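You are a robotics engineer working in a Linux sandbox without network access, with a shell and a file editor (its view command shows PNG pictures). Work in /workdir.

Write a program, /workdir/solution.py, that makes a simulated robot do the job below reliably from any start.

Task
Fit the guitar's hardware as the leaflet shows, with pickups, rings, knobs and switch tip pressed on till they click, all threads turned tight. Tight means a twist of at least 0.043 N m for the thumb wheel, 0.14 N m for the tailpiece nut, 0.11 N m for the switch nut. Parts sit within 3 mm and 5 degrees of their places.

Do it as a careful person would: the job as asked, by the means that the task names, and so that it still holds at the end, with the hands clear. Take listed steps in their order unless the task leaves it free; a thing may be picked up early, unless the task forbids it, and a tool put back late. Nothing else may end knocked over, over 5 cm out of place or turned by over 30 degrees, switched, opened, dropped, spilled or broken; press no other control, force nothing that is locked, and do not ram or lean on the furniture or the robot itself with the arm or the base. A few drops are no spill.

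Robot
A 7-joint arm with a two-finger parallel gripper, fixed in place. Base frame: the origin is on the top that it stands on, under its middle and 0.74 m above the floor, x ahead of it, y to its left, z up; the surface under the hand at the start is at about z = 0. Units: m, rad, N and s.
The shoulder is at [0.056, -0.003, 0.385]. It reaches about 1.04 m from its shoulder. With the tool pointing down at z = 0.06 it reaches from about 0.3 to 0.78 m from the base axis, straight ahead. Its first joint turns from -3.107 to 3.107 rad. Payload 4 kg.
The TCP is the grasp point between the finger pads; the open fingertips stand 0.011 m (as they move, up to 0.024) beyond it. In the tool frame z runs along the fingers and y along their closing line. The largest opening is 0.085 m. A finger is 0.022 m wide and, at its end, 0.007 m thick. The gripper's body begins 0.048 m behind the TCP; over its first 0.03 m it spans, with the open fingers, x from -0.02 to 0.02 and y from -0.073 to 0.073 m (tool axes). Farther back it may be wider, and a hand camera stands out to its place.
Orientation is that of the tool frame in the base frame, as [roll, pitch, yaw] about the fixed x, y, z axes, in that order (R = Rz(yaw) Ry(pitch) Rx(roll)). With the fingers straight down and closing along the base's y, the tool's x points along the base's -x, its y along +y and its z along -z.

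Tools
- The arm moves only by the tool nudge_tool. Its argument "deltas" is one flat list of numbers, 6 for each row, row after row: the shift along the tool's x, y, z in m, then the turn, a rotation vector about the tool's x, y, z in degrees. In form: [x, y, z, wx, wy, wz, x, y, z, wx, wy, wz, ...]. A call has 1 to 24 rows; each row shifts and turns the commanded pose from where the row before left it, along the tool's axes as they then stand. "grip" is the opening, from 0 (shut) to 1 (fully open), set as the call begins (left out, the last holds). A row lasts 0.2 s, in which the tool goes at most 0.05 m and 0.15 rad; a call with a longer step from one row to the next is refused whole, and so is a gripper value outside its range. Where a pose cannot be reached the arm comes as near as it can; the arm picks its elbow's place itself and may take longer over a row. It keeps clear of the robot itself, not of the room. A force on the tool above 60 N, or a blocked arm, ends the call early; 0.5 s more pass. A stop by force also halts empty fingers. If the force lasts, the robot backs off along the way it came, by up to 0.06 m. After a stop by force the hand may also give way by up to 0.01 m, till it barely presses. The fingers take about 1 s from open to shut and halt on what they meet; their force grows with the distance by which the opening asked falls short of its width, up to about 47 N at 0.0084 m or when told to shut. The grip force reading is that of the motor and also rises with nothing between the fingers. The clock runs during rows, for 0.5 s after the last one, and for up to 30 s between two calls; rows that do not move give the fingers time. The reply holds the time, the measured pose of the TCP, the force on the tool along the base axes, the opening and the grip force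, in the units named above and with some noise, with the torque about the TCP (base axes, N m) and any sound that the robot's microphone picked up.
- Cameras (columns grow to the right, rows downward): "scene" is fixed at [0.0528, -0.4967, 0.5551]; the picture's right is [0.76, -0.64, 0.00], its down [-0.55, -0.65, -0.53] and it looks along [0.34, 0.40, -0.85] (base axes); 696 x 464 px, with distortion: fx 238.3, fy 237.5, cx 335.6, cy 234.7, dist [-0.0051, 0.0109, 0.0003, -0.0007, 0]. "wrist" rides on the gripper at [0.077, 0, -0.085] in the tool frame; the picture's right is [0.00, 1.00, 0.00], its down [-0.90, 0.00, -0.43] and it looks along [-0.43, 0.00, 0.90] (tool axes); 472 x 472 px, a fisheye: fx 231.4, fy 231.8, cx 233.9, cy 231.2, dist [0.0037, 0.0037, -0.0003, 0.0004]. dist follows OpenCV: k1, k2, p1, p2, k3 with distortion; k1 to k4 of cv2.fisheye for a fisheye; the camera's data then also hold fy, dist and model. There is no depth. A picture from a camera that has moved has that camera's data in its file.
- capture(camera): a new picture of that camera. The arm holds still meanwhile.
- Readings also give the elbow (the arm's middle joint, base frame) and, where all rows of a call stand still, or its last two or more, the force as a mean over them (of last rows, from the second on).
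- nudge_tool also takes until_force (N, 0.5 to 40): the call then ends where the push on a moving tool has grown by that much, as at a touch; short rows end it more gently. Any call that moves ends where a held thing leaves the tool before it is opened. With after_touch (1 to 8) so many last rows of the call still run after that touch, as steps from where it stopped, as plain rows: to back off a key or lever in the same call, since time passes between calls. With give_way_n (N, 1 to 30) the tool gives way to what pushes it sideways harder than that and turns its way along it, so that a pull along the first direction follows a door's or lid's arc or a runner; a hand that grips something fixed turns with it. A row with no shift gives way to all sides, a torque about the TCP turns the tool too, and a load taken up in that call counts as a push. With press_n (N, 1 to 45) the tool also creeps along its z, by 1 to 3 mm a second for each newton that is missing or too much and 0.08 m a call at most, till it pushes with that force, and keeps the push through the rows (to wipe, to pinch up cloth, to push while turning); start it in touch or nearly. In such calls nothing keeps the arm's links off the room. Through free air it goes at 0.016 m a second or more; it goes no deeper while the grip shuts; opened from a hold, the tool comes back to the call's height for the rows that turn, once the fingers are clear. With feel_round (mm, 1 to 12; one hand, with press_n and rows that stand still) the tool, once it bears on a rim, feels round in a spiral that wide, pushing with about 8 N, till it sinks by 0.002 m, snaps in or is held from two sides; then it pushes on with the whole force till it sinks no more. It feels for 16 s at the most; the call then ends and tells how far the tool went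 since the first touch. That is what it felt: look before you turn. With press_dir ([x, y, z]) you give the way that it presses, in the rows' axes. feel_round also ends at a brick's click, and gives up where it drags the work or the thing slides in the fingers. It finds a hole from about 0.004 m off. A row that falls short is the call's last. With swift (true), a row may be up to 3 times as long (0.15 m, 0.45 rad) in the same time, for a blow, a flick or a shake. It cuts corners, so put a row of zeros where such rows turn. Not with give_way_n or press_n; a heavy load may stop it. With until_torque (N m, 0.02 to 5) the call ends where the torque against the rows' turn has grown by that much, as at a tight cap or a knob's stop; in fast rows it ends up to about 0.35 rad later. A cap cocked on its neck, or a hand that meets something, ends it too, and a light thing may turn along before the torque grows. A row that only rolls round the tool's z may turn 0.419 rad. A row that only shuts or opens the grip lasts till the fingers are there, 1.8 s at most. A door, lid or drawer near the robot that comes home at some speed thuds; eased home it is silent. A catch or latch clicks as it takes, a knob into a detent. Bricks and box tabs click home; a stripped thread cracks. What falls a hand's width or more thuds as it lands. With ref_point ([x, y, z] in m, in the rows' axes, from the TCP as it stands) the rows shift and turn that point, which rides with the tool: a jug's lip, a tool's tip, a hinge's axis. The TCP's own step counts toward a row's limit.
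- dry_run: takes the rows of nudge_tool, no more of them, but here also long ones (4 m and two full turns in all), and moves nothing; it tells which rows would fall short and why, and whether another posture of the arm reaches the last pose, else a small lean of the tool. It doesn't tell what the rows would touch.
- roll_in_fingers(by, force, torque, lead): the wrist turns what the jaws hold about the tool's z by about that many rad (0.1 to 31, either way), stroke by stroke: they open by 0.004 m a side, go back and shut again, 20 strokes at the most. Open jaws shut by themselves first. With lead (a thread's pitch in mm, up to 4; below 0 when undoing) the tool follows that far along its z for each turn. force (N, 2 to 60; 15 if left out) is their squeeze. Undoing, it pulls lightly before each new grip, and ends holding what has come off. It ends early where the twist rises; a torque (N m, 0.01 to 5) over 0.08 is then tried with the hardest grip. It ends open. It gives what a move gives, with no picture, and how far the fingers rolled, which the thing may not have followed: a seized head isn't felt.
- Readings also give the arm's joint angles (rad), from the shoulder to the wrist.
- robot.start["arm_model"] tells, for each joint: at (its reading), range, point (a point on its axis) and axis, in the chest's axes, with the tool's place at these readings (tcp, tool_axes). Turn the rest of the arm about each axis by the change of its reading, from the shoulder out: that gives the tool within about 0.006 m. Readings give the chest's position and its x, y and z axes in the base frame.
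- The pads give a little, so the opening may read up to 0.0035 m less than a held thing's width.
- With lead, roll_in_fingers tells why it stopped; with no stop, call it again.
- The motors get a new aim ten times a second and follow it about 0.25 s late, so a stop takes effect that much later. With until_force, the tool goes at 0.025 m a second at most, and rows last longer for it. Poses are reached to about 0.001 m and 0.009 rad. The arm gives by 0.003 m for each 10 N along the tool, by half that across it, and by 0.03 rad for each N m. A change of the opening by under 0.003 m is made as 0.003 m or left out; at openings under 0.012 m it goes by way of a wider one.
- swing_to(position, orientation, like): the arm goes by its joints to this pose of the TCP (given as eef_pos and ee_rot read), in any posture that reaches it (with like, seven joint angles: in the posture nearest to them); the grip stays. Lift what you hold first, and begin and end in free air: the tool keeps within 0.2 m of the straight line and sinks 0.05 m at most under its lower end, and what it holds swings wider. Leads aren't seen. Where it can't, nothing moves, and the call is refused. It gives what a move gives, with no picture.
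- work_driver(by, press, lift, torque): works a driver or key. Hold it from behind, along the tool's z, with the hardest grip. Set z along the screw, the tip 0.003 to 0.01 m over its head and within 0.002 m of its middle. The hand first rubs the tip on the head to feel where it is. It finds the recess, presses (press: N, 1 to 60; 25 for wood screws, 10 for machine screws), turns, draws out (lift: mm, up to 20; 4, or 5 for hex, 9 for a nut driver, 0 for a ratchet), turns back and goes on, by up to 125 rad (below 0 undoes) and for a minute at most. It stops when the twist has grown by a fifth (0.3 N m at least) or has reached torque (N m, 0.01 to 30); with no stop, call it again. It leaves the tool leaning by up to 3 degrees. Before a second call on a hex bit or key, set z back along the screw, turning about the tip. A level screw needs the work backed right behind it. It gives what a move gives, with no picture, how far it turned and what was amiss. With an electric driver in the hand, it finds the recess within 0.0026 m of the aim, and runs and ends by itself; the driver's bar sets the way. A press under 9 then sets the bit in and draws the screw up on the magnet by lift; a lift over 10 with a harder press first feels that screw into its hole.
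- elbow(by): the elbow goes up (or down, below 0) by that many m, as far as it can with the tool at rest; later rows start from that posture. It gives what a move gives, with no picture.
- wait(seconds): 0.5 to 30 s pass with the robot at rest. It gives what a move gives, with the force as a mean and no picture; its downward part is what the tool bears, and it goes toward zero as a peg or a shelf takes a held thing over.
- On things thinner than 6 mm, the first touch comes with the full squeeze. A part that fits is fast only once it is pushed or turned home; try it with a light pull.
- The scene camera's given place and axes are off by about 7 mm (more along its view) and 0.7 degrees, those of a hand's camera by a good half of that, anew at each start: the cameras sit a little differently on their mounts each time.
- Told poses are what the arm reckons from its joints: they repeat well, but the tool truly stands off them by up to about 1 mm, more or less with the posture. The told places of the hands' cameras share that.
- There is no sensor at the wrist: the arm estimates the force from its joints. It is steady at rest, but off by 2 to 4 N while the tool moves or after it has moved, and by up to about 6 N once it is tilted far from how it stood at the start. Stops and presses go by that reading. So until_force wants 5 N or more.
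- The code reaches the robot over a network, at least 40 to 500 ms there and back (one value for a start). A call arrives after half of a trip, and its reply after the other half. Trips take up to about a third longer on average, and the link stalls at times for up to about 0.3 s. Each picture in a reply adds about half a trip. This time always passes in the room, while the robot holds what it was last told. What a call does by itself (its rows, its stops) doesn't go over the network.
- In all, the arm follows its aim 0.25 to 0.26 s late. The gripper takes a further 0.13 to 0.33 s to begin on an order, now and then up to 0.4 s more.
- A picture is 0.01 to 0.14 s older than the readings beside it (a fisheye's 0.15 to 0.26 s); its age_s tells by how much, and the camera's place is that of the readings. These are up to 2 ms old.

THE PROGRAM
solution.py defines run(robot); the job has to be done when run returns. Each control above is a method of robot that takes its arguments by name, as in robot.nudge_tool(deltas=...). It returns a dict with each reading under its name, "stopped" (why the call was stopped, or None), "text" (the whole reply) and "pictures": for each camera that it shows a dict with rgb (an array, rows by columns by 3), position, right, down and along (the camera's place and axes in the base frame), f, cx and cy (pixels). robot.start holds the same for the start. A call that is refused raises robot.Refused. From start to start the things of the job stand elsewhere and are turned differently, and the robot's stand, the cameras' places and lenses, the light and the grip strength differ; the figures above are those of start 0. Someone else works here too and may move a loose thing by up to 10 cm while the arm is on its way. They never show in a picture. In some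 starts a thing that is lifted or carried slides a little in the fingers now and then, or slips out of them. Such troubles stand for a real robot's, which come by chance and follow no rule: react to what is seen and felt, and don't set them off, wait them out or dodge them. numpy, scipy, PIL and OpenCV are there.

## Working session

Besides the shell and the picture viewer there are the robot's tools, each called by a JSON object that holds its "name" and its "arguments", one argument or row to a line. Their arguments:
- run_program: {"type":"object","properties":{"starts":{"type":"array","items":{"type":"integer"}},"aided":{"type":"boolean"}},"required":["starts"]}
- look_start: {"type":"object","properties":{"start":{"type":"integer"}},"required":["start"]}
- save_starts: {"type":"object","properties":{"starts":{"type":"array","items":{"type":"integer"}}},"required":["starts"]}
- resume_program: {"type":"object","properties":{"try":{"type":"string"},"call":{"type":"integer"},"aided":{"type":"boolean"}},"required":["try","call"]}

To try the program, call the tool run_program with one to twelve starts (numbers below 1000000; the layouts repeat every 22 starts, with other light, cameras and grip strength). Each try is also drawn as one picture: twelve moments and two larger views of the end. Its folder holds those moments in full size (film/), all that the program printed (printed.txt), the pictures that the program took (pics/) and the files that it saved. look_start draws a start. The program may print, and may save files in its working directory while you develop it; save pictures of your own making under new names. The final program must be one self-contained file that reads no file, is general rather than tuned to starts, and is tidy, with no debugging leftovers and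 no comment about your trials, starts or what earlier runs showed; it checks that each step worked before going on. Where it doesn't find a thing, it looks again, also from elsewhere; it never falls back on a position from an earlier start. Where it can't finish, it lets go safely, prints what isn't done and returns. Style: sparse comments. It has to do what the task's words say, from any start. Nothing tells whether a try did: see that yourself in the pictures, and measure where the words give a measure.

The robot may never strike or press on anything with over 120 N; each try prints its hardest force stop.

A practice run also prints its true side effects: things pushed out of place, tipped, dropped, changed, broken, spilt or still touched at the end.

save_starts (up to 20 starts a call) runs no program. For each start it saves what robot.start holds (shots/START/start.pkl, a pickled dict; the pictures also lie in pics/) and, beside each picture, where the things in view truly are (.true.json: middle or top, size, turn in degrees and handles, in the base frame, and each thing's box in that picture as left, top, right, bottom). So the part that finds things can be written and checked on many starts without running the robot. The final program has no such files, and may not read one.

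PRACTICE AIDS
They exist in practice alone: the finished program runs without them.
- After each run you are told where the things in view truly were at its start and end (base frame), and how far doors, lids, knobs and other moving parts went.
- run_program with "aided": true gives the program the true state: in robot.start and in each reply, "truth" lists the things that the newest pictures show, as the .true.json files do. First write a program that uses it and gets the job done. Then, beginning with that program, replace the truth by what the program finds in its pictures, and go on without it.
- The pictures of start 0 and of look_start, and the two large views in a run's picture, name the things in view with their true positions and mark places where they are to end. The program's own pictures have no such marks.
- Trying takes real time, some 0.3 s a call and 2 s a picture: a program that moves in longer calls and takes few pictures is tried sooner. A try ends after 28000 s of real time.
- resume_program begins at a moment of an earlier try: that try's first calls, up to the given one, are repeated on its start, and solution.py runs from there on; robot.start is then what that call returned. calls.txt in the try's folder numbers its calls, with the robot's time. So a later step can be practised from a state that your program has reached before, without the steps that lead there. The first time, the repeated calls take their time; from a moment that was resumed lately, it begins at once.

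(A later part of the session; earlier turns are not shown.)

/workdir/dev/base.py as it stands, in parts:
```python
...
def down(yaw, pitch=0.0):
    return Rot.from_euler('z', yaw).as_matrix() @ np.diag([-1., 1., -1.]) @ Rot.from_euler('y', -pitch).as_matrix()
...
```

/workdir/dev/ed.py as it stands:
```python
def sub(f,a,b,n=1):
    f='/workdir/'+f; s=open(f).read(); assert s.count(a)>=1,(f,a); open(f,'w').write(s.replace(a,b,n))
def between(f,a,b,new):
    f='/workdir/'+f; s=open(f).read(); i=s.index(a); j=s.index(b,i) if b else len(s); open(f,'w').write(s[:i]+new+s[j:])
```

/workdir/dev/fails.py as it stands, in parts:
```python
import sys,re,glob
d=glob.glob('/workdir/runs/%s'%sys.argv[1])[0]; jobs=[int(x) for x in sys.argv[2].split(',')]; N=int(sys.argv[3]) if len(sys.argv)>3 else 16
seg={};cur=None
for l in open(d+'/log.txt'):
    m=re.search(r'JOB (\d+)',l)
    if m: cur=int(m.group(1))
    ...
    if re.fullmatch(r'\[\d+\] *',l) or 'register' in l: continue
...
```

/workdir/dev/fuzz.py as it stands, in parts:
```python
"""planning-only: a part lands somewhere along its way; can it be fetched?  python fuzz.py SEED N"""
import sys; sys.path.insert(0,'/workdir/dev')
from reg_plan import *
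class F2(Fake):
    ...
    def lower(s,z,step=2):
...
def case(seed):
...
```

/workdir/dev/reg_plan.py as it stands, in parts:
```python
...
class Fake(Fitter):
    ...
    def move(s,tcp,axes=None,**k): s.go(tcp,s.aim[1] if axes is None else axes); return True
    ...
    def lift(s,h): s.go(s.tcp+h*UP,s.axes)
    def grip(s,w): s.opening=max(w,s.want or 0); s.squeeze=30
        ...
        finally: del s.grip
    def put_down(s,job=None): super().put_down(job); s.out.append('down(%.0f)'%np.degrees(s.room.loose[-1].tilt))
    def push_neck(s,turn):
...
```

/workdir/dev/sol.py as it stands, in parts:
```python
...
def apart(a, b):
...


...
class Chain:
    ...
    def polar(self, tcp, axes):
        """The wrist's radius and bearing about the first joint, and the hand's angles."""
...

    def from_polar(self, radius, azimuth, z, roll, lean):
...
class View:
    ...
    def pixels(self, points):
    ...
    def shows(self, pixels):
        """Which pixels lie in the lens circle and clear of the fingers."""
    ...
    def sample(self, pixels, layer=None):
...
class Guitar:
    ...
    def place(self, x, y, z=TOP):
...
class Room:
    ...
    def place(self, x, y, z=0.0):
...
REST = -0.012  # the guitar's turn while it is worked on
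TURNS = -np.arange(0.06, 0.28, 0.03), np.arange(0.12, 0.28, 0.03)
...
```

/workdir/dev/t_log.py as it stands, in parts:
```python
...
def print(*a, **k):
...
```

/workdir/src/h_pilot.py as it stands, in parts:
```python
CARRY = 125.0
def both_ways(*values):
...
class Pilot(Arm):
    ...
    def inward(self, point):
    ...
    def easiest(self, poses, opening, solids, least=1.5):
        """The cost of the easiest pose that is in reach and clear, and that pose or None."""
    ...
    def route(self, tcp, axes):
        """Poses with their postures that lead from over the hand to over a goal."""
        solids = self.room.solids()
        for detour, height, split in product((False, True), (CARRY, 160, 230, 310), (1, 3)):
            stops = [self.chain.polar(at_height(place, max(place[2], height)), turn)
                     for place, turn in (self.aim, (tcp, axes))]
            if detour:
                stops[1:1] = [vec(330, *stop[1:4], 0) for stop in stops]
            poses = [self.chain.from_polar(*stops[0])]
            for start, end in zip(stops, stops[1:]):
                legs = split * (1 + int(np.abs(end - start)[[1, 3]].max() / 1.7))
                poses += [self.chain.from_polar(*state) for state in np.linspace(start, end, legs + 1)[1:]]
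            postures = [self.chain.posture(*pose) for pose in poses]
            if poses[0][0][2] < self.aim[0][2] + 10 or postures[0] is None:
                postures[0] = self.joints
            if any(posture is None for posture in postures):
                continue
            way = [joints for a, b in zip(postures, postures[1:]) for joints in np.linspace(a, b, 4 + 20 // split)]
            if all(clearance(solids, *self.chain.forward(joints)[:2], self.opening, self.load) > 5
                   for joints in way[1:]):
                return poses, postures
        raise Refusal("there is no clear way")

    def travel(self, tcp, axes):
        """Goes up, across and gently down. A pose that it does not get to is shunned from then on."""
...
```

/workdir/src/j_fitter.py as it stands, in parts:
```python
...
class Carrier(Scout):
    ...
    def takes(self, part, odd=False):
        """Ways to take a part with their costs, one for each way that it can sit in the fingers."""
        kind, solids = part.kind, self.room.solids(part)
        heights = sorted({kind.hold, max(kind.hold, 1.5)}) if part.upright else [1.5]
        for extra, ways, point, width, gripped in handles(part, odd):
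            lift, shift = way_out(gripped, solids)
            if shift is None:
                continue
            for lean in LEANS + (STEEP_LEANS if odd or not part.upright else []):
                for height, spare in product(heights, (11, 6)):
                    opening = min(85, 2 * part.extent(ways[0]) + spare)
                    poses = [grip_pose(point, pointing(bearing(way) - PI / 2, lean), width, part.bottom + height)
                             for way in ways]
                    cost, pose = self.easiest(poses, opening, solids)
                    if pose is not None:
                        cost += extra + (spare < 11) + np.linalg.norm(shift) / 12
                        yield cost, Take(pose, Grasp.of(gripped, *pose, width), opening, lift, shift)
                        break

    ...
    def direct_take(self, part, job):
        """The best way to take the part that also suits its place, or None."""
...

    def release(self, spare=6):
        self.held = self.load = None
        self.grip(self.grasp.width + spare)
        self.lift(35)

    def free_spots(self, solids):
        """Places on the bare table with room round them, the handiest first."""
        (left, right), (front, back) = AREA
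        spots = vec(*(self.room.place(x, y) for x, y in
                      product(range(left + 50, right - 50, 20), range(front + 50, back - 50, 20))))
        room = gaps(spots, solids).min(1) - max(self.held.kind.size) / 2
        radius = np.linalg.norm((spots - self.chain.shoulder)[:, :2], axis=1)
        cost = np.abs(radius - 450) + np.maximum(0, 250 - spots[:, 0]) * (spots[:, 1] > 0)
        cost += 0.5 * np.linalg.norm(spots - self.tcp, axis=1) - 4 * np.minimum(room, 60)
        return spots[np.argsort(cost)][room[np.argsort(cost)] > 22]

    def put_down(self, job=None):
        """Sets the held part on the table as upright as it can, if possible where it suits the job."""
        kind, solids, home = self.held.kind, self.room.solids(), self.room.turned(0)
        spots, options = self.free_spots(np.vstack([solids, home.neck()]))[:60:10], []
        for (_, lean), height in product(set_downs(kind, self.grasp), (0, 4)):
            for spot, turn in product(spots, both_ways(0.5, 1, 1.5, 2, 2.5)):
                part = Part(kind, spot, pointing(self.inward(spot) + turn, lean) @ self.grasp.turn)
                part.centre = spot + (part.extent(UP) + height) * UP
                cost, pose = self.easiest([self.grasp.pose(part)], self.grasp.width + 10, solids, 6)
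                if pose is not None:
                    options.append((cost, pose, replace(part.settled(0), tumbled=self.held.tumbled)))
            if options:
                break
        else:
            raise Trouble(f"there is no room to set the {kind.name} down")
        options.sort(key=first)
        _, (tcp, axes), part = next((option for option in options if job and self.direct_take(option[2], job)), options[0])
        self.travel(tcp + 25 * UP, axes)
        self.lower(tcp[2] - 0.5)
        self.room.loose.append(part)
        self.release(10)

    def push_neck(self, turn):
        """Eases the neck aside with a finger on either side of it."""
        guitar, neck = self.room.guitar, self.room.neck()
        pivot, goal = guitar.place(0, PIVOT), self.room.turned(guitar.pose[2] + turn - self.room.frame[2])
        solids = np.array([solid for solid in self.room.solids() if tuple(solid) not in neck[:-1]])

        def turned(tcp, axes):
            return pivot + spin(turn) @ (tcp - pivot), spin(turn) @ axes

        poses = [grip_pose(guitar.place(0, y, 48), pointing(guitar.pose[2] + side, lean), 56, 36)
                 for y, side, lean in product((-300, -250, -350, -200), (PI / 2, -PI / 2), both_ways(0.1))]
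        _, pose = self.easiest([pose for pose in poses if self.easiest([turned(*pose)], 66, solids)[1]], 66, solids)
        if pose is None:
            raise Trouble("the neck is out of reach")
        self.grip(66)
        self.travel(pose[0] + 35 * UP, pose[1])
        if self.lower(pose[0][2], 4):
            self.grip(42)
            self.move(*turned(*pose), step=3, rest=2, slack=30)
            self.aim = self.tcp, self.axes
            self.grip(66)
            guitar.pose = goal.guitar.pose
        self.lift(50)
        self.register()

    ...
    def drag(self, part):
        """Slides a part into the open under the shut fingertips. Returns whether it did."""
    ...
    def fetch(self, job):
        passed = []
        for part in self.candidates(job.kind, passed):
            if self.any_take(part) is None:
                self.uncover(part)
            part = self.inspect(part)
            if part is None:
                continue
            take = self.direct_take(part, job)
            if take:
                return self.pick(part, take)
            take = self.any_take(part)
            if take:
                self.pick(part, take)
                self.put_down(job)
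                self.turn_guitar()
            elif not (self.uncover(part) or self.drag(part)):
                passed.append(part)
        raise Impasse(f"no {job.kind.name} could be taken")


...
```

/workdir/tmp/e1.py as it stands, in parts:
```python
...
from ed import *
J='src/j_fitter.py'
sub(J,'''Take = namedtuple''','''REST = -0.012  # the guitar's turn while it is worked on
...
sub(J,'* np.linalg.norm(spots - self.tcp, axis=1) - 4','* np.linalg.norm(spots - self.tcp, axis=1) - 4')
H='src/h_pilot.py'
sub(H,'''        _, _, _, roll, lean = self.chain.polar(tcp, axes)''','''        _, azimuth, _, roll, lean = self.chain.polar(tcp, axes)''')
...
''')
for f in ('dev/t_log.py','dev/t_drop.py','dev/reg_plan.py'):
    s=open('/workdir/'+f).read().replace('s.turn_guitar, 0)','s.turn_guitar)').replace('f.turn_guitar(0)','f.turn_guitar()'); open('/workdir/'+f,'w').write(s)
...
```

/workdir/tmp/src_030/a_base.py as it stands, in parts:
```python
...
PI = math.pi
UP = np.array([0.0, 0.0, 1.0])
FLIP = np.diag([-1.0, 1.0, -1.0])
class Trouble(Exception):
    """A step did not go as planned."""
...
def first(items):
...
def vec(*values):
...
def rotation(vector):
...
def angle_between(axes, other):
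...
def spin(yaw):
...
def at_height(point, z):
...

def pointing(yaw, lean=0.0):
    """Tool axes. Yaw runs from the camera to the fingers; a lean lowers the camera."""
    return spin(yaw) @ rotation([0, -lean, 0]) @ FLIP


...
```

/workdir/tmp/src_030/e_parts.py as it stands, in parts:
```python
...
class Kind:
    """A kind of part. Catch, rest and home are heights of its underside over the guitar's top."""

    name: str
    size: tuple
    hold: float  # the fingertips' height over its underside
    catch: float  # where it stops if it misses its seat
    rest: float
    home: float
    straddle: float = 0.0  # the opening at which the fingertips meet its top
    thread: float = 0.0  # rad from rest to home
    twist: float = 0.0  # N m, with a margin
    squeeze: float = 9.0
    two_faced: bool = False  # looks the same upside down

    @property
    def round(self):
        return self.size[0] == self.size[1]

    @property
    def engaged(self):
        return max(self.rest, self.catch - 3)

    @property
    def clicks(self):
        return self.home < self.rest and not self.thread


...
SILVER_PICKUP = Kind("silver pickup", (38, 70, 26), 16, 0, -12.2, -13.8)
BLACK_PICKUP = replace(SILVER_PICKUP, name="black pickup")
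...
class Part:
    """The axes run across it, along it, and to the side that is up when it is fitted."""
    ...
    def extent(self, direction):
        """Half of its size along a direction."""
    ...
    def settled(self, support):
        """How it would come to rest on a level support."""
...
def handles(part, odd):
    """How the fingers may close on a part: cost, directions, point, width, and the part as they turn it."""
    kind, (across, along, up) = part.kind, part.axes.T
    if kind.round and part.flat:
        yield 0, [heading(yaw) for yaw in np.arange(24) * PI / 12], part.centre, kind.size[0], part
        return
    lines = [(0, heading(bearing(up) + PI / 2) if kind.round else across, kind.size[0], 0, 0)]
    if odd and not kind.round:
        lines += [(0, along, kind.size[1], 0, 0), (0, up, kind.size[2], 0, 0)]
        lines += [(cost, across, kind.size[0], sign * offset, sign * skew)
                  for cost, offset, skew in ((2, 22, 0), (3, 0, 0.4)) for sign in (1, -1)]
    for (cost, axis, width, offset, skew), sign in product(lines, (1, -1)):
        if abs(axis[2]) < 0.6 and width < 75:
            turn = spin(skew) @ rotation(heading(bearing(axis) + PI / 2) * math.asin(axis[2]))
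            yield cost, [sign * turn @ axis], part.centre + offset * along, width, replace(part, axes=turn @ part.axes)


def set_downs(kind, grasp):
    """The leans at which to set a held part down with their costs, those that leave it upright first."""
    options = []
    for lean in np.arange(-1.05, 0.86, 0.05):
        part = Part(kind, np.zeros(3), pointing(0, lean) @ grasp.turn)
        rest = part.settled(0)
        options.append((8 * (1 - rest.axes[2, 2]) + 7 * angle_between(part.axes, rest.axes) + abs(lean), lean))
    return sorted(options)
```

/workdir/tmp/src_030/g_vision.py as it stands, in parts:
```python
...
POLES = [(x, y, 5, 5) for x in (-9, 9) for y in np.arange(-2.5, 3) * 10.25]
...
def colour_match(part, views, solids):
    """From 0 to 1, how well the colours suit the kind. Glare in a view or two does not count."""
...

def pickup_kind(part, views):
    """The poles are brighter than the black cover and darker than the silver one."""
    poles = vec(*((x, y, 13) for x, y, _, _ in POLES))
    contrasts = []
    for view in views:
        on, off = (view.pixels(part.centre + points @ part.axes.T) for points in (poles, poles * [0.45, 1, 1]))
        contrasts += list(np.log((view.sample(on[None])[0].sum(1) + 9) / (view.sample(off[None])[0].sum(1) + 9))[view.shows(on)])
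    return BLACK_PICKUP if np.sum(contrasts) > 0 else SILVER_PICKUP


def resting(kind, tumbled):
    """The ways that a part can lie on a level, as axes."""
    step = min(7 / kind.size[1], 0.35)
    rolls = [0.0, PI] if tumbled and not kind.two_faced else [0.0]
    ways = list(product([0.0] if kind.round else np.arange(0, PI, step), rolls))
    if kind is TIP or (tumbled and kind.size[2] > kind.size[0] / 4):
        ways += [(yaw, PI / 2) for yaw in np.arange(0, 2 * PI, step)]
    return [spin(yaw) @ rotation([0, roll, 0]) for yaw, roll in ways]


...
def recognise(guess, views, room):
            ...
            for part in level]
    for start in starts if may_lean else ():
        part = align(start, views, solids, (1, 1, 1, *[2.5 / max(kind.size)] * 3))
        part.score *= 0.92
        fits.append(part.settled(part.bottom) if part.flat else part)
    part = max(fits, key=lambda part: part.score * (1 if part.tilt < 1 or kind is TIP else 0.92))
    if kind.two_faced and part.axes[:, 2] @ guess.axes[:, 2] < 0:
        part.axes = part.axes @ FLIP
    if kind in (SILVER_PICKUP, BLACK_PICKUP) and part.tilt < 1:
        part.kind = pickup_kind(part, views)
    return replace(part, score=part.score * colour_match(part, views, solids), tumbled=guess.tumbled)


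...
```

View /workdir/tmp/pk.png

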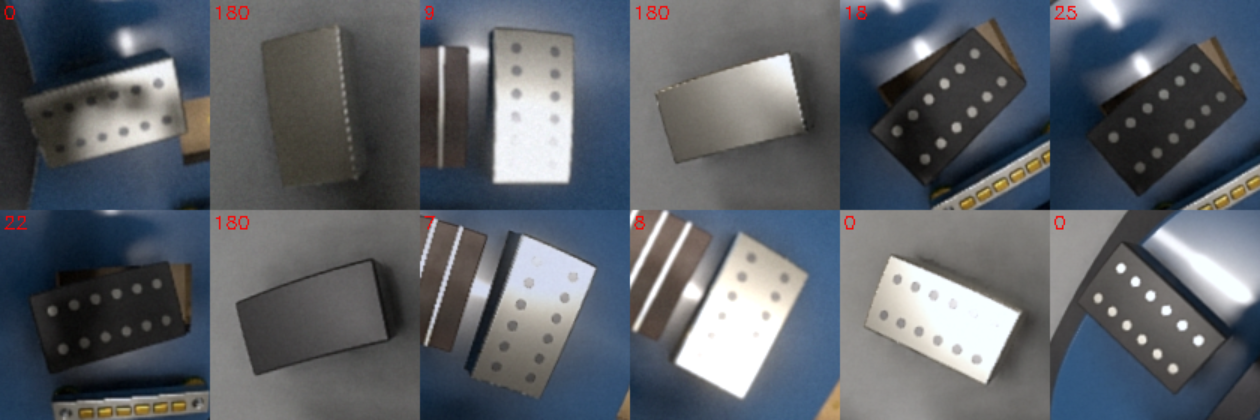

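```bash
cd /workdir; cat > tmp/e2.py <<'E'
import sys; sys.path.insert(0,'/workdir/dev')
from ed import *
V='src/g_vision.py'
between(V,'def pickup_kind(part, views):','def resting(','''def read_poles(part, views):
    """The pickup as its upper face shows it. Poles are brighter than a black cover and darker than a silver one."""
    axes, contrasts = part.axes if part.tilt < PI / 2 else part.axes @ FLIP, [0.0]
    poles = vec(*((x, y, 13) for x, y, _, _ in POLES))
    for view in views:
        on, off = (view.pixels(part.centre + points @ axes.T) for points in (poles, poles * [0.45, 1, 1]))
        light = view.sample(np.stack([on, off])).sum(2) + 9
        contrasts += list(np.log(light[0] / light[1])[view.shows(on)])
    contrast = np.mean(contrasts)
    if part.tumbled and abs(contrast) < 0.09:
        return replace(part, axes=axes @ FLIP)
    return replace(part, axes=axes, kind=BLACK_PICKUP if contrast > 0 else SILVER_PICKUP)


''')
sub(V,'''    if kind in (SILVER_PICKUP, BLACK_PICKUP) and part.tilt < 1:
        part.kind = pickup_kind(part, views)
    return replace(part, score=part.score * colour_match(part, views, solids), tumbled=guess.tumbled)''',
'''    part.tumbled = guess.tumbled
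    if kind in (SILVER_PICKUP, BLACK_PICKUP) and abs(part.axes[2, 2]) > 0.6:
        part = read_poles(part, views)
    return replace(part, score=part.score * colour_match(part, views, solids))''')
P='src/e_parts.py'
between(P,'def set_downs(kind, grasp):',None,'''def set_downs(kind, grasp):
    """The costs, leans and sideways tilts at which to set a held part down, those that leave it upright first."""
    options = []
    for lean, tilt in product(np.arange(-1.05, 0.86, 0.05), (0, 0.85, -0.85, 1, -1) if kind.slender else [0]):
        part = Part(kind, np.zeros(3), pointing(0, lean, tilt) @ grasp.turn)
        rest = part.settled(0)
        cost = 8 * (1 - rest.axes[2, 2]) + 7 * angle_between(part.axes, rest.axes) + abs(lean) + 2 * abs(tilt)
        options.append((cost, lean, tilt))
    return sorted(options)
''')
sub(P,'''    @property
    def engaged(self):''','''    @property
    def slender(self):
        return self.size[1] > 4 * self.size[0]

    @property
    def engaged(self):''')
sub('src/a_base.py','''def pointing(yaw, lean=0.0):
    """Tool axes. Yaw runs from the camera to the fingers; a lean lowers the camera."""
    return spin(yaw) @ rotation([0, -lean, 0]) @ FLIP''','''def pointing(yaw, lean=0.0, tilt=0.0):
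    """Tool axes. Yaw runs from the camera to the fingers; a lean lowers the camera, a tilt one finger."""
    return spin(yaw) @ rotation([tilt, 0, 0]) @ rotation([0, -lean, 0]) @ FLIP''')
H='src/h_pilot.py'
between(H,'        for detour, height, split','            postures = [','''        for detour, height, split in product((False, True), (CARRY, 160, 230, 310), (1, 3)):
            ends = [(at_height(place, max(place[2], height)), turn) for place, turn in (self.aim, (tcp, axes))]
            stops, poses = [self.chain.polar(*end) for end in ends], ends[:1]
            if detour:
                stops[1:1] = [vec(330, *stop[1:4], 0) for stop in stops]
            for start, end in zip(stops, stops[1:]):
                legs = split * (1 + int(np.abs(end - start)[[1, 3]].max() / 1.7))
                poses += [self.chain.from_polar(*state) for state in np.linspace(start, end, legs + 1)[1:]]
            poses[-1] = ends[1]
''')
J='src/j_fitter.py'
sub(J,'''        heights = sorted({kind.hold, max(kind.hold, 1.5)}) if part.upright else [1.5]
''','''        heights = sorted({kind.hold, max(kind.hold, 1.5)}) if part.upright else [1.5]
        if kind.slender and part.tilt > 1:
            heights = [2 * part.extent(UP) - 4.5]
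''')
between(J,'    def release(self','    def free_spots','''    def release(self, spare=6, back=0):
        self.held = self.load = None
        self.grip(self.grasp.width + spare)
        if back:
            self.move(self.tcp - back * self.axes[:, 2], step=3, slack=8)
        self.lift(35)

''')
between(J,'        for (_, lean), height in product(set_downs','    def push_neck','''        for (_, lean, tilt), height in product(set_downs(kind, self.grasp), (0, 2, 4)):
            spare = 4 if tilt else 10
            for spot, turn in product(spots, both_ways(0.5, 1, 1.5, 2, 2.5)):
                part = Part(kind, spot, pointing(self.inward(spot) + turn, lean, tilt) @ self.grasp.turn)
                part.centre = spot + (part.extent(UP) + height) * UP
                cost, pose = self.easiest([self.grasp.pose(part)], self.grasp.width + spare, solids, 6)
                if pose is not None:
                    options.append((cost, pose, replace(part.settled(0), tumbled=self.held.tumbled)))
            if options:
                break
        else:
            raise Trouble(f"there is no room to set the {kind.name} down")
        options.sort(key=first)
        _, (tcp, axes), part = next((option for option in options if job and self.direct_take(option[2], job)), options[0])
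        self.travel(tcp + 25 * UP, axes)
        self.lower(tcp[2] - 0.5)
        self.room.loose.append(part)
        self.release(spare, 15 if tilt else 0)

''')
sub('dev/reg_plan.py',"s.out.append('down(%.0f)'%np.degrees(s.room.loose[-1].tilt))","s.out.append('down(%.0f%s)'%(np.degrees(s.room.loose[-1].tilt),' tilt%.0f'%np.degrees(math.asin(s.axes[2,1])) if abs(s.axes[2,1])>.1 else ''))")
E
python tmp/e2.py; python dev/build.py; cat > tmp/r5.py <<'E'
import sys; sys.path.insert(0,'/workdir/dev')
from fuzz import *
for s in (8,102,116,132,1008,1114): r=case(s); print(r[0],r[1][:200])
E
python tmp/r5.py; for a in "030_start9 2,8,9" "030_start10 2,8" "030_start17 6,11,12,13" ; do echo "== $a"; python dev/fails.py $a 9; done
```

```text
True seed 8 layout 15 job 5 bridge [-41. 139.  60.] t90 3s pick(l26 sh0 w12) down(0 tilt57)
True seed 102 layout 9 job 2 tailpiece [155.  83.  12.] t90 3s pick(l-6 sh12 w12) down(0 tilt57)
True seed 116 layout 5 job 2 tailpiece [ 180. -354.    9.] t90 2s pick(l-37 sh0 w12) down(0 tilt-57)
True seed 132 layout 18 job 2 tailpiece [-34. 190.  52.] t90 3s pick(l10 sh0 w12) down(0 tilt-57)
True seed 1008 layout 7 job 2 tailpiece [ 81. 247.  52.] t90 2s pick(l-0 sh0 w12) down(0 tilt57)
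True seed 1114 layout 3 job 2 tailpiece [102. 213.  52.] t90 3s pick(l-0 sh0 w12) down(0 tilt57)
== 030_start9 2,8,9
[567] JOB 2 tailpiece
[586] inspect -> tailpiece 1.00 [ 187 -345 6] t0 err [-0.5 -0.5 0 ] dyaw -0 tilt 0
[586] pick [71.7 10.3] w 18 29
[598] DROP u 0.26 at [143 88 124]
>>> the tailpiece left the fingers
[620] found ['tailpiece 0.48 [176 135 6] t0*'] truth []
[640] inspect -> tailpiece 1.00 [176 136 6] t0*
[716] noted 20 survey  
[738] inspect -> tailpiece 1.00 [176 135 6] t0*
   ... 3 more; last: [763] turn by -10.4
[2109] JOB 8 pickup ring
[2130] inspect -> pickup ring 1.00 [ 100 -191 4] t0
[2130] pick [87.9 10.3] w 47 58
[2142] DROP u 0.42 at [ 64 -10 125]
>>> the pickup ring left the fingers
[2164] found ['pickup ring 0.57 [49 21 54] t16*'] truth []
[2164] turn by -9.3
[2203] inspect -> None None
[2219] found ['pickup ring 0.23 [-36 50 38] t25*'] truth []
   ... 62 more; last: [2939] turn by -10.9
[2959] JOB 9 pickup ring
[2963] turn by -8.0
[3000] inspect -> None None
[3015] found [] truth []
[3031] inspect -> pickup ring 1.00 [-271 -390 4] t0
[3031] pick [86.4 10.3] w 47 58
[3047] DROP u 0.98 at [-22 167 121]
>>> the pickup ring left the fingers
[3070] found ['pickup ring 0.56 [-28 149 47] t0*'] truth []
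   ... 52 more; last: [3821] turn by 4.2
== 030_start10 2,8
[777] JOB 2 tailpiece
[796] inspect -> tailpiece 1.00 [ 203 -191 6] t0 err [-0 -0.1 0 ] dyaw -0 tilt 0
[796] pick [73.7 10.3] w 18 29
>>> the fingers missed the tailpiece
[828] found ['tailpiece 0.54 [ 140 -231 6] t0'] truth [([141, -231, 6], 0)]
[843] inspect -> tailpiece 1.00 [ 141 -231 6] t0 err [-0 -0 0] dyaw -0 tilt 0
[843] pick [-265.2 -0 ] w 18 67
[860] put down tailpiece 1.00 [-190 -490 6] t0 [-264.6 -0.1]
[876] inspect -> tailpiece 1.00 [-190 -489 6] t0 err [-0.5 -0.4 0 ] dyaw 0 tilt 0
   ... 27 more; last: [1310] turn by -2.5
[3236] JOB 8 pickup ring
[3256] inspect -> pickup ring 1.00 [ 109 -188 4] t0 err [ 0.1 -0.6 0 ] dyaw -0 tilt 0
[3256] pick [-265.2 15.5] w 47 58
[3267] DROP u 0.03 at [ 108 -185 85]
>>> the pickup ring left the fingers
[3287] found ['pickup ring 0.52 [ 107 -188 4] t0*'] truth [([108, -188, 4], 0), ([55, -333, 4], 0)]
[3302] inspect -> pickup ring 1.00 [ 55 -334 4] t0 err [-0.4 -0.6 0 ] dyaw 0 tilt 0
[3302] pick [-262.9 20.6] w 47 53
[3320] put on [-180.2 20.4]
   ... 24 more; last: >>> FAILED 8 pickup ring a step failed every time
== 030_start17 6,11,12,13
[2519] JOB 6 silver pickup
[2540] inspect -> silver pickup 1.00 [-145 411 13] t0 err [0.1 1.4 0 ] dyaw -0 tilt 0
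[2540] pick [-32.1 15.5] w 38 49
[2557] DROP u 0.86 at [-32 -5 98]
>>> the silver pickup left the fingers
[2581] found ['silver pickup 0.59 [-30 -7 47] t173*'] truth [([-271, 300, 13], 0), ([-31, -6, 47], 8)]
[2600] inspect -> silver pickup 1.00 [-30 -5 47] t171* err [ 0.7 0.3 -0.3] dyaw -1 tilt 8
[2667] noted 18 survey  
[2688] inspect -> silver pickup 1.00 [-31 -6 47] t7* err [ 0.2 -0.3 0.2] dyaw -1 tilt 8
   ... 1 more; last: >>> FAILED 6 silver pickup dev: one survey only
[3312] JOB 11 switch nut
[3335] inspect -> switch nut 1.00 [-134 -308 20] t0 err [-0.5 -0.7 0 ] dyaw 0 tilt 0
[3335] pick [-255 10.3] w 21 32
[3347] DROP u 0.47 at [ -83 -280 125]
>>> the switch nut left the fingers
[3368] found ['switch nut 0.57 [ -68 -263 4] t0*'] truth [([-68, -262, 4], 0)]
[3392] inspect -> switch nut 1.00 [ -68 -263 4] t0* err [-0 -1.2 0 ] dyaw 0 tilt 0
[3459] noted 18 survey  
[3484] inspect -> switch nut 1.00 [ -68 -263 4] t0* err [-0.3 -1 0 ] dyaw 0 tilt 0
   ... 1 more; last: >>> FAILED 11 switch nut dev: one survey only
[3486] JOB 12 switch tip
[3509] inspect -> switch tip 1.00 [ 0 -360 10] t0
[3578] noted 19 survey  
[3601] inspect -> switch tip 1.00 [ 1 -360 10] t0*
>>> FAILED 12 switch tip dev: one survey only
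[3603] JOB 13 gold knob
[3620] inspect -> gold knob 1.00 [ -70 -157 8] t0 err [-0.6 -0.6 0 ] dyaw 0 tilt 0
[3636] inspect -> gold knob 1.00 [-216 -478 8] t0 err [-1.8 -1.3 0 ] dyaw 0 tilt 0
[3636] pick [-225 20.6] w 25 36
[3649] DROP u 0.38 at [ -73 -391 125]
>>> the gold knob left the fingers
[3669] found ['gold knob 0.35 [-174 -255 12] t90*'] truth [([-69, -157, 8], 0), ([-174, -255, 12], 90), ([23, -205, 8], 0), ([-236, -344, 8], 0)]
[3675] touch None home 1.8 [-135.3 20.7]
>>> the gold knob is not on its place
   ... 41 more; last: >>> FAILED 13 gold knob a step failed every time
```

```bash
cd /workdir; python dev/fails.py 030_start17 13 50 | tail -42 | cut -c1-150; python dev/fails.py 030_start10 8 40 | tail -26 | cut -c1-150
```

```text
>>> the gold knob is not on its place
[3699] found [] truth [([-69, -157, 8], 0), ([-174, -255, 12], 90), ([23, -205, 8], 0), ([-236, -344, 8], 0)]
[3711] inspect -> gold knob 1.00 [ -70 -157 8] t0 err [-0.8 -0.4 0 ] dyaw 0 tilt 0
[3736] inspect -> gold knob 1.00 [-174 -257 13] t90* err [-0.4 -1.3 0.5] dyaw 0 tilt 90
[3736] pick [32.3 31.5] w 25 36
>>> the fingers did not pass the gold knob
[3768] found ['gold knob 0.50 [-174 -257 13] t90*'] truth [([-69, -157, 8], 0), ([-174, -255, 12], 90), ([-236, -344, 8], 0)]
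[3781] inspect -> gold knob 1.00 [ -70 -157 8] t0 err [-0.6 -0.5 0 ] dyaw 0 tilt 0
[3807] inspect -> gold knob 1.00 [-174 -257 13] t90* err [-0.3 -1.2 0.5] dyaw 0 tilt 90
[3807] pick [34 31.5] w 25 36
>>> the fingers did not pass the gold knob
[3840] found ['gold knob 0.46 [-173 -257 13] t90*'] truth [([-69, -157, 8], 0), ([-174, -255, 12], 90), ([23, -205, 8], 0), ([-236, -344, 8], 0)]
[3851] inspect -> gold knob 1.00 [ -70 -157 8] t0 err [-0.5 -0.5 0 ] dyaw 0 tilt 0
[3876] inspect -> gold knob 1.00 [-174 -257 13] t90* err [-0.4 -1.1 0.5] dyaw 0 tilt 90
[3876] pick [33.7 43 ] w 25 31
>>> the fingers did not pass the gold knob
[3909] found ['gold knob 0.49 [-173 -257 13] t90*'] truth [([-69, -157, 8], 0), ([-174, -255, 12], 90), ([-236, -344, 8], 0)]
[3920] inspect -> gold knob 1.00 [ -70 -157 8] t0 err [-0.5 -0.6 0 ] dyaw 0 tilt 0
[3945] inspect -> gold knob 1.00 [-174 -257 12] t90* err [-0.3 -1.2 0.5] dyaw 0 tilt 90
[3945] pick [34.8 31.5] w 25 36
>>> the fingers did not pass the gold knob
[3978] found ['gold knob 0.46 [-174 -257 13] t90*'] truth [([-69, -157, 8], 0), ([-174, -255, 12], 90), ([23, -205, 8], 0), ([-236, -344, 8], 0)]
[3989] inspect -> gold knob 1.00 [ -70 -157 8] t0 err [-0.8 -0.4 0 ] dyaw 0 tilt 0
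[4014] inspect -> gold knob 1.00 [-174 -257 13] t90* err [-0.4 -1.1 0.5] dyaw 0 tilt 90
[4014] pick [33.6 43 ] w 25 31
>>> the fingers did not pass the gold knob
[4046] found ['gold knob 0.52 [-174 -257 13] t90*'] truth [([-69, -157, 8], 0), ([-174, -255, 12], 90), ([23, -205, 8], 0), ([-236, -344, 8], 0)]
[4057] inspect -> gold knob 1.00 [ -70 -158 8] t0 err [-1.1 -1.1 0 ] dyaw 0 tilt 0
[4082] inspect -> gold knob 1.00 [-174 -257 13] t90* err [-0.3 -1.3 0.5] dyaw 0 tilt 90
[4082] pick [33.9 31.5] w 25 36
>>> the fingers did not pass the gold knob
[4113] found ['gold knob 0.50 [-174 -257 13] t90*'] truth [([-69, -157, 8], 0), ([-174, -255, 12], 90), ([23, -205, 8], 0), ([-236, -344, 8], 0)]
[4124] inspect -> gold knob 1.00 [ -70 -157 8] t0 err [-0.5 -0.6 0 ] dyaw 0 tilt 0
[4149] inspect -> gold knob 1.00 [-174 -257 13] t90* err [-0.4 -1.1 0.5] dyaw 0 tilt 90
[4149] pick [33.7 43 ] w 25 31
>>> the fingers did not pass the gold knob
[4185] found ['gold knob 0.49 [-174 -257 13] t90*'] truth [([-69, -157, 8], 0), ([-174, -255, 12], 90), ([-236, -344, 8], 0)]
[4196] inspect -> gold knob 1.00 [ -70 -157 8] t0 err [-0.6 -0.5 0 ] dyaw 0 tilt 0
[4221] inspect -> gold knob 1.00 [-174 -257 12] t90* err [-0.3 -1.2 0.5] dyaw 0 tilt 90
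[4221] pick [32.9 31.5] w 25 36
>>> the fingers did not pass the gold knob
>>> FAILED 13 gold knob a step failed every time
[3302] pick [-262.9 20.6] w 47 53
[3320] put on [-180.2 20.4]
[3331] touch 9.4 home -0.2 [89.8 15.3]
[3340] touch 5.5 home -0.2 [89.8 15.4]
>>> the pickup ring is not on its place
[3363] found ['pickup ring 0.38 [-34 -11 52] t0*'] truth [([108, -188, 4], 0), ([-33, -11, 52], 1)]
[3383] inspect -> pickup ring 1.00 [-34 -12 52] t8* err [-0.9 -0.6 0.2] dyaw 0 tilt 1
[3405] inspect -> pickup ring 1.00 [ 107 -188 4] t0* err [-0.6 0.2 0 ] dyaw -0 tilt 0
[3405] pick [-266.4 15.5] w 47 58
[3426] put on [-180.1 15.6]
>>> the pickup ring's place is out of reach
[3453] found ['pickup ring 0.33 [ -26 -108 36] t21*'] truth [([-33, -13, 57], 1), ([-32, -12, 49], 1)]
>>> the pickup ring's place is out of reach
[3475] found [] truth [([-33, -13, 57], 1), ([-32, -12, 49], 1)]
>>> the pickup ring's place is out of reach
[3497] found [] truth [([-33, -13, 57], 1), ([-32, -12, 49], 1)]
>>> the pickup ring's place is out of reach
[3519] found [] truth [([-33, -13, 57], 1), ([-32, -12, 49], 1)]
>>> the pickup ring's place is out of reach
[3541] found [] truth [([-33, -13, 57], 1), ([-32, -12, 49], 1)]
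>>> the pickup ring's place is out of reach
[3563] found [] truth [([-33, -13, 57], 1), ([-32, -12, 49], 1)]
>>> the pickup ring's place is out of reach
[3585] found [] truth [([-33, -13, 57], 1), ([-32, -12, 49], 1)]
>>> the pickup ring's place is out of reach
>>> FAILED 8 pickup ring a step failed every time
```

```bash
cd /workdir; cat > tmp/e3.py <<'E'
import sys; sys.path.insert(0,'/workdir/dev')
from ed import *
sub('src/e_parts.py','''                  for cost, offset, skew in ((2, 22, 0), (3, 0, 0.4)) for sign in (1, -1)]''',
'''                  for cost, offset, skew in ((2, 22, 0), (3, kind.size[1] / 2 - 5, 0), (3, 0, 0.4)) for sign in (1, -1)]''')
J='src/j_fitter.py'
sub(J,'''            if part is None:
                continue
            take = self.direct_take''','''            if part is None:
                continue
            if sum(apart(tcp, part.centre) < 25 for tcp, _ in self.shunned) % 3 == 2 and self.drag(part):
                continue
            take = self.direct_take''')
E
python tmp/e3.py; echo > dev/t_opt.py; python dev/build.py t_log.py t_opt.py; (timeout 280 python dev/reg_plan.py 0 3 4 5 6 > tmp/p0.txt 2>&1 & timeout 280 python dev/reg_plan.py 7 16 19 20 21 > tmp/p1.txt 2>&1; wait); cat tmp/p0.txt tmp/p1.txt | cut -c1-420; rm -rf tmp/src_043; cp -r src tmp/src_043
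```

```text
0 45s pickup ring: turn-14 | switch nut: down(0)
3 48s thumb wheel: down(0) | silver pickup: pick(l15 sh0 w70) down(0) | pickup ring: turn-11
4 30s thumb wheel: down(0)
5 17s black pickup: pick(l37 sh12 w38) down(0)
6 41s thumb wheel: pick(l37 sh0 w19) down(0) | pickup ring: turn13 turn-1 | switch tip: pick(l43 sh0 w12)
7 38s thumb wheel: down(0) | pickup ring: turn11 turn-1
16 48s pickup ring: turn-13 | switch tip: pick(l37 sh0 w12) | gold knob: pick(l43 sh0 w25) down(0)
19 38s thumb wheel: down(0) | silver pickup: pick(l15 sh0 w70) down(0) | pickup ring: turn-13 | gold knob: turn-11
20 26s thumb wheel: down(0) | silver pickup: pick(l15 sh0 w70) down(0) | black knob: turn-8
21 34s bridge: down(0) | switch tip: down(0)
```

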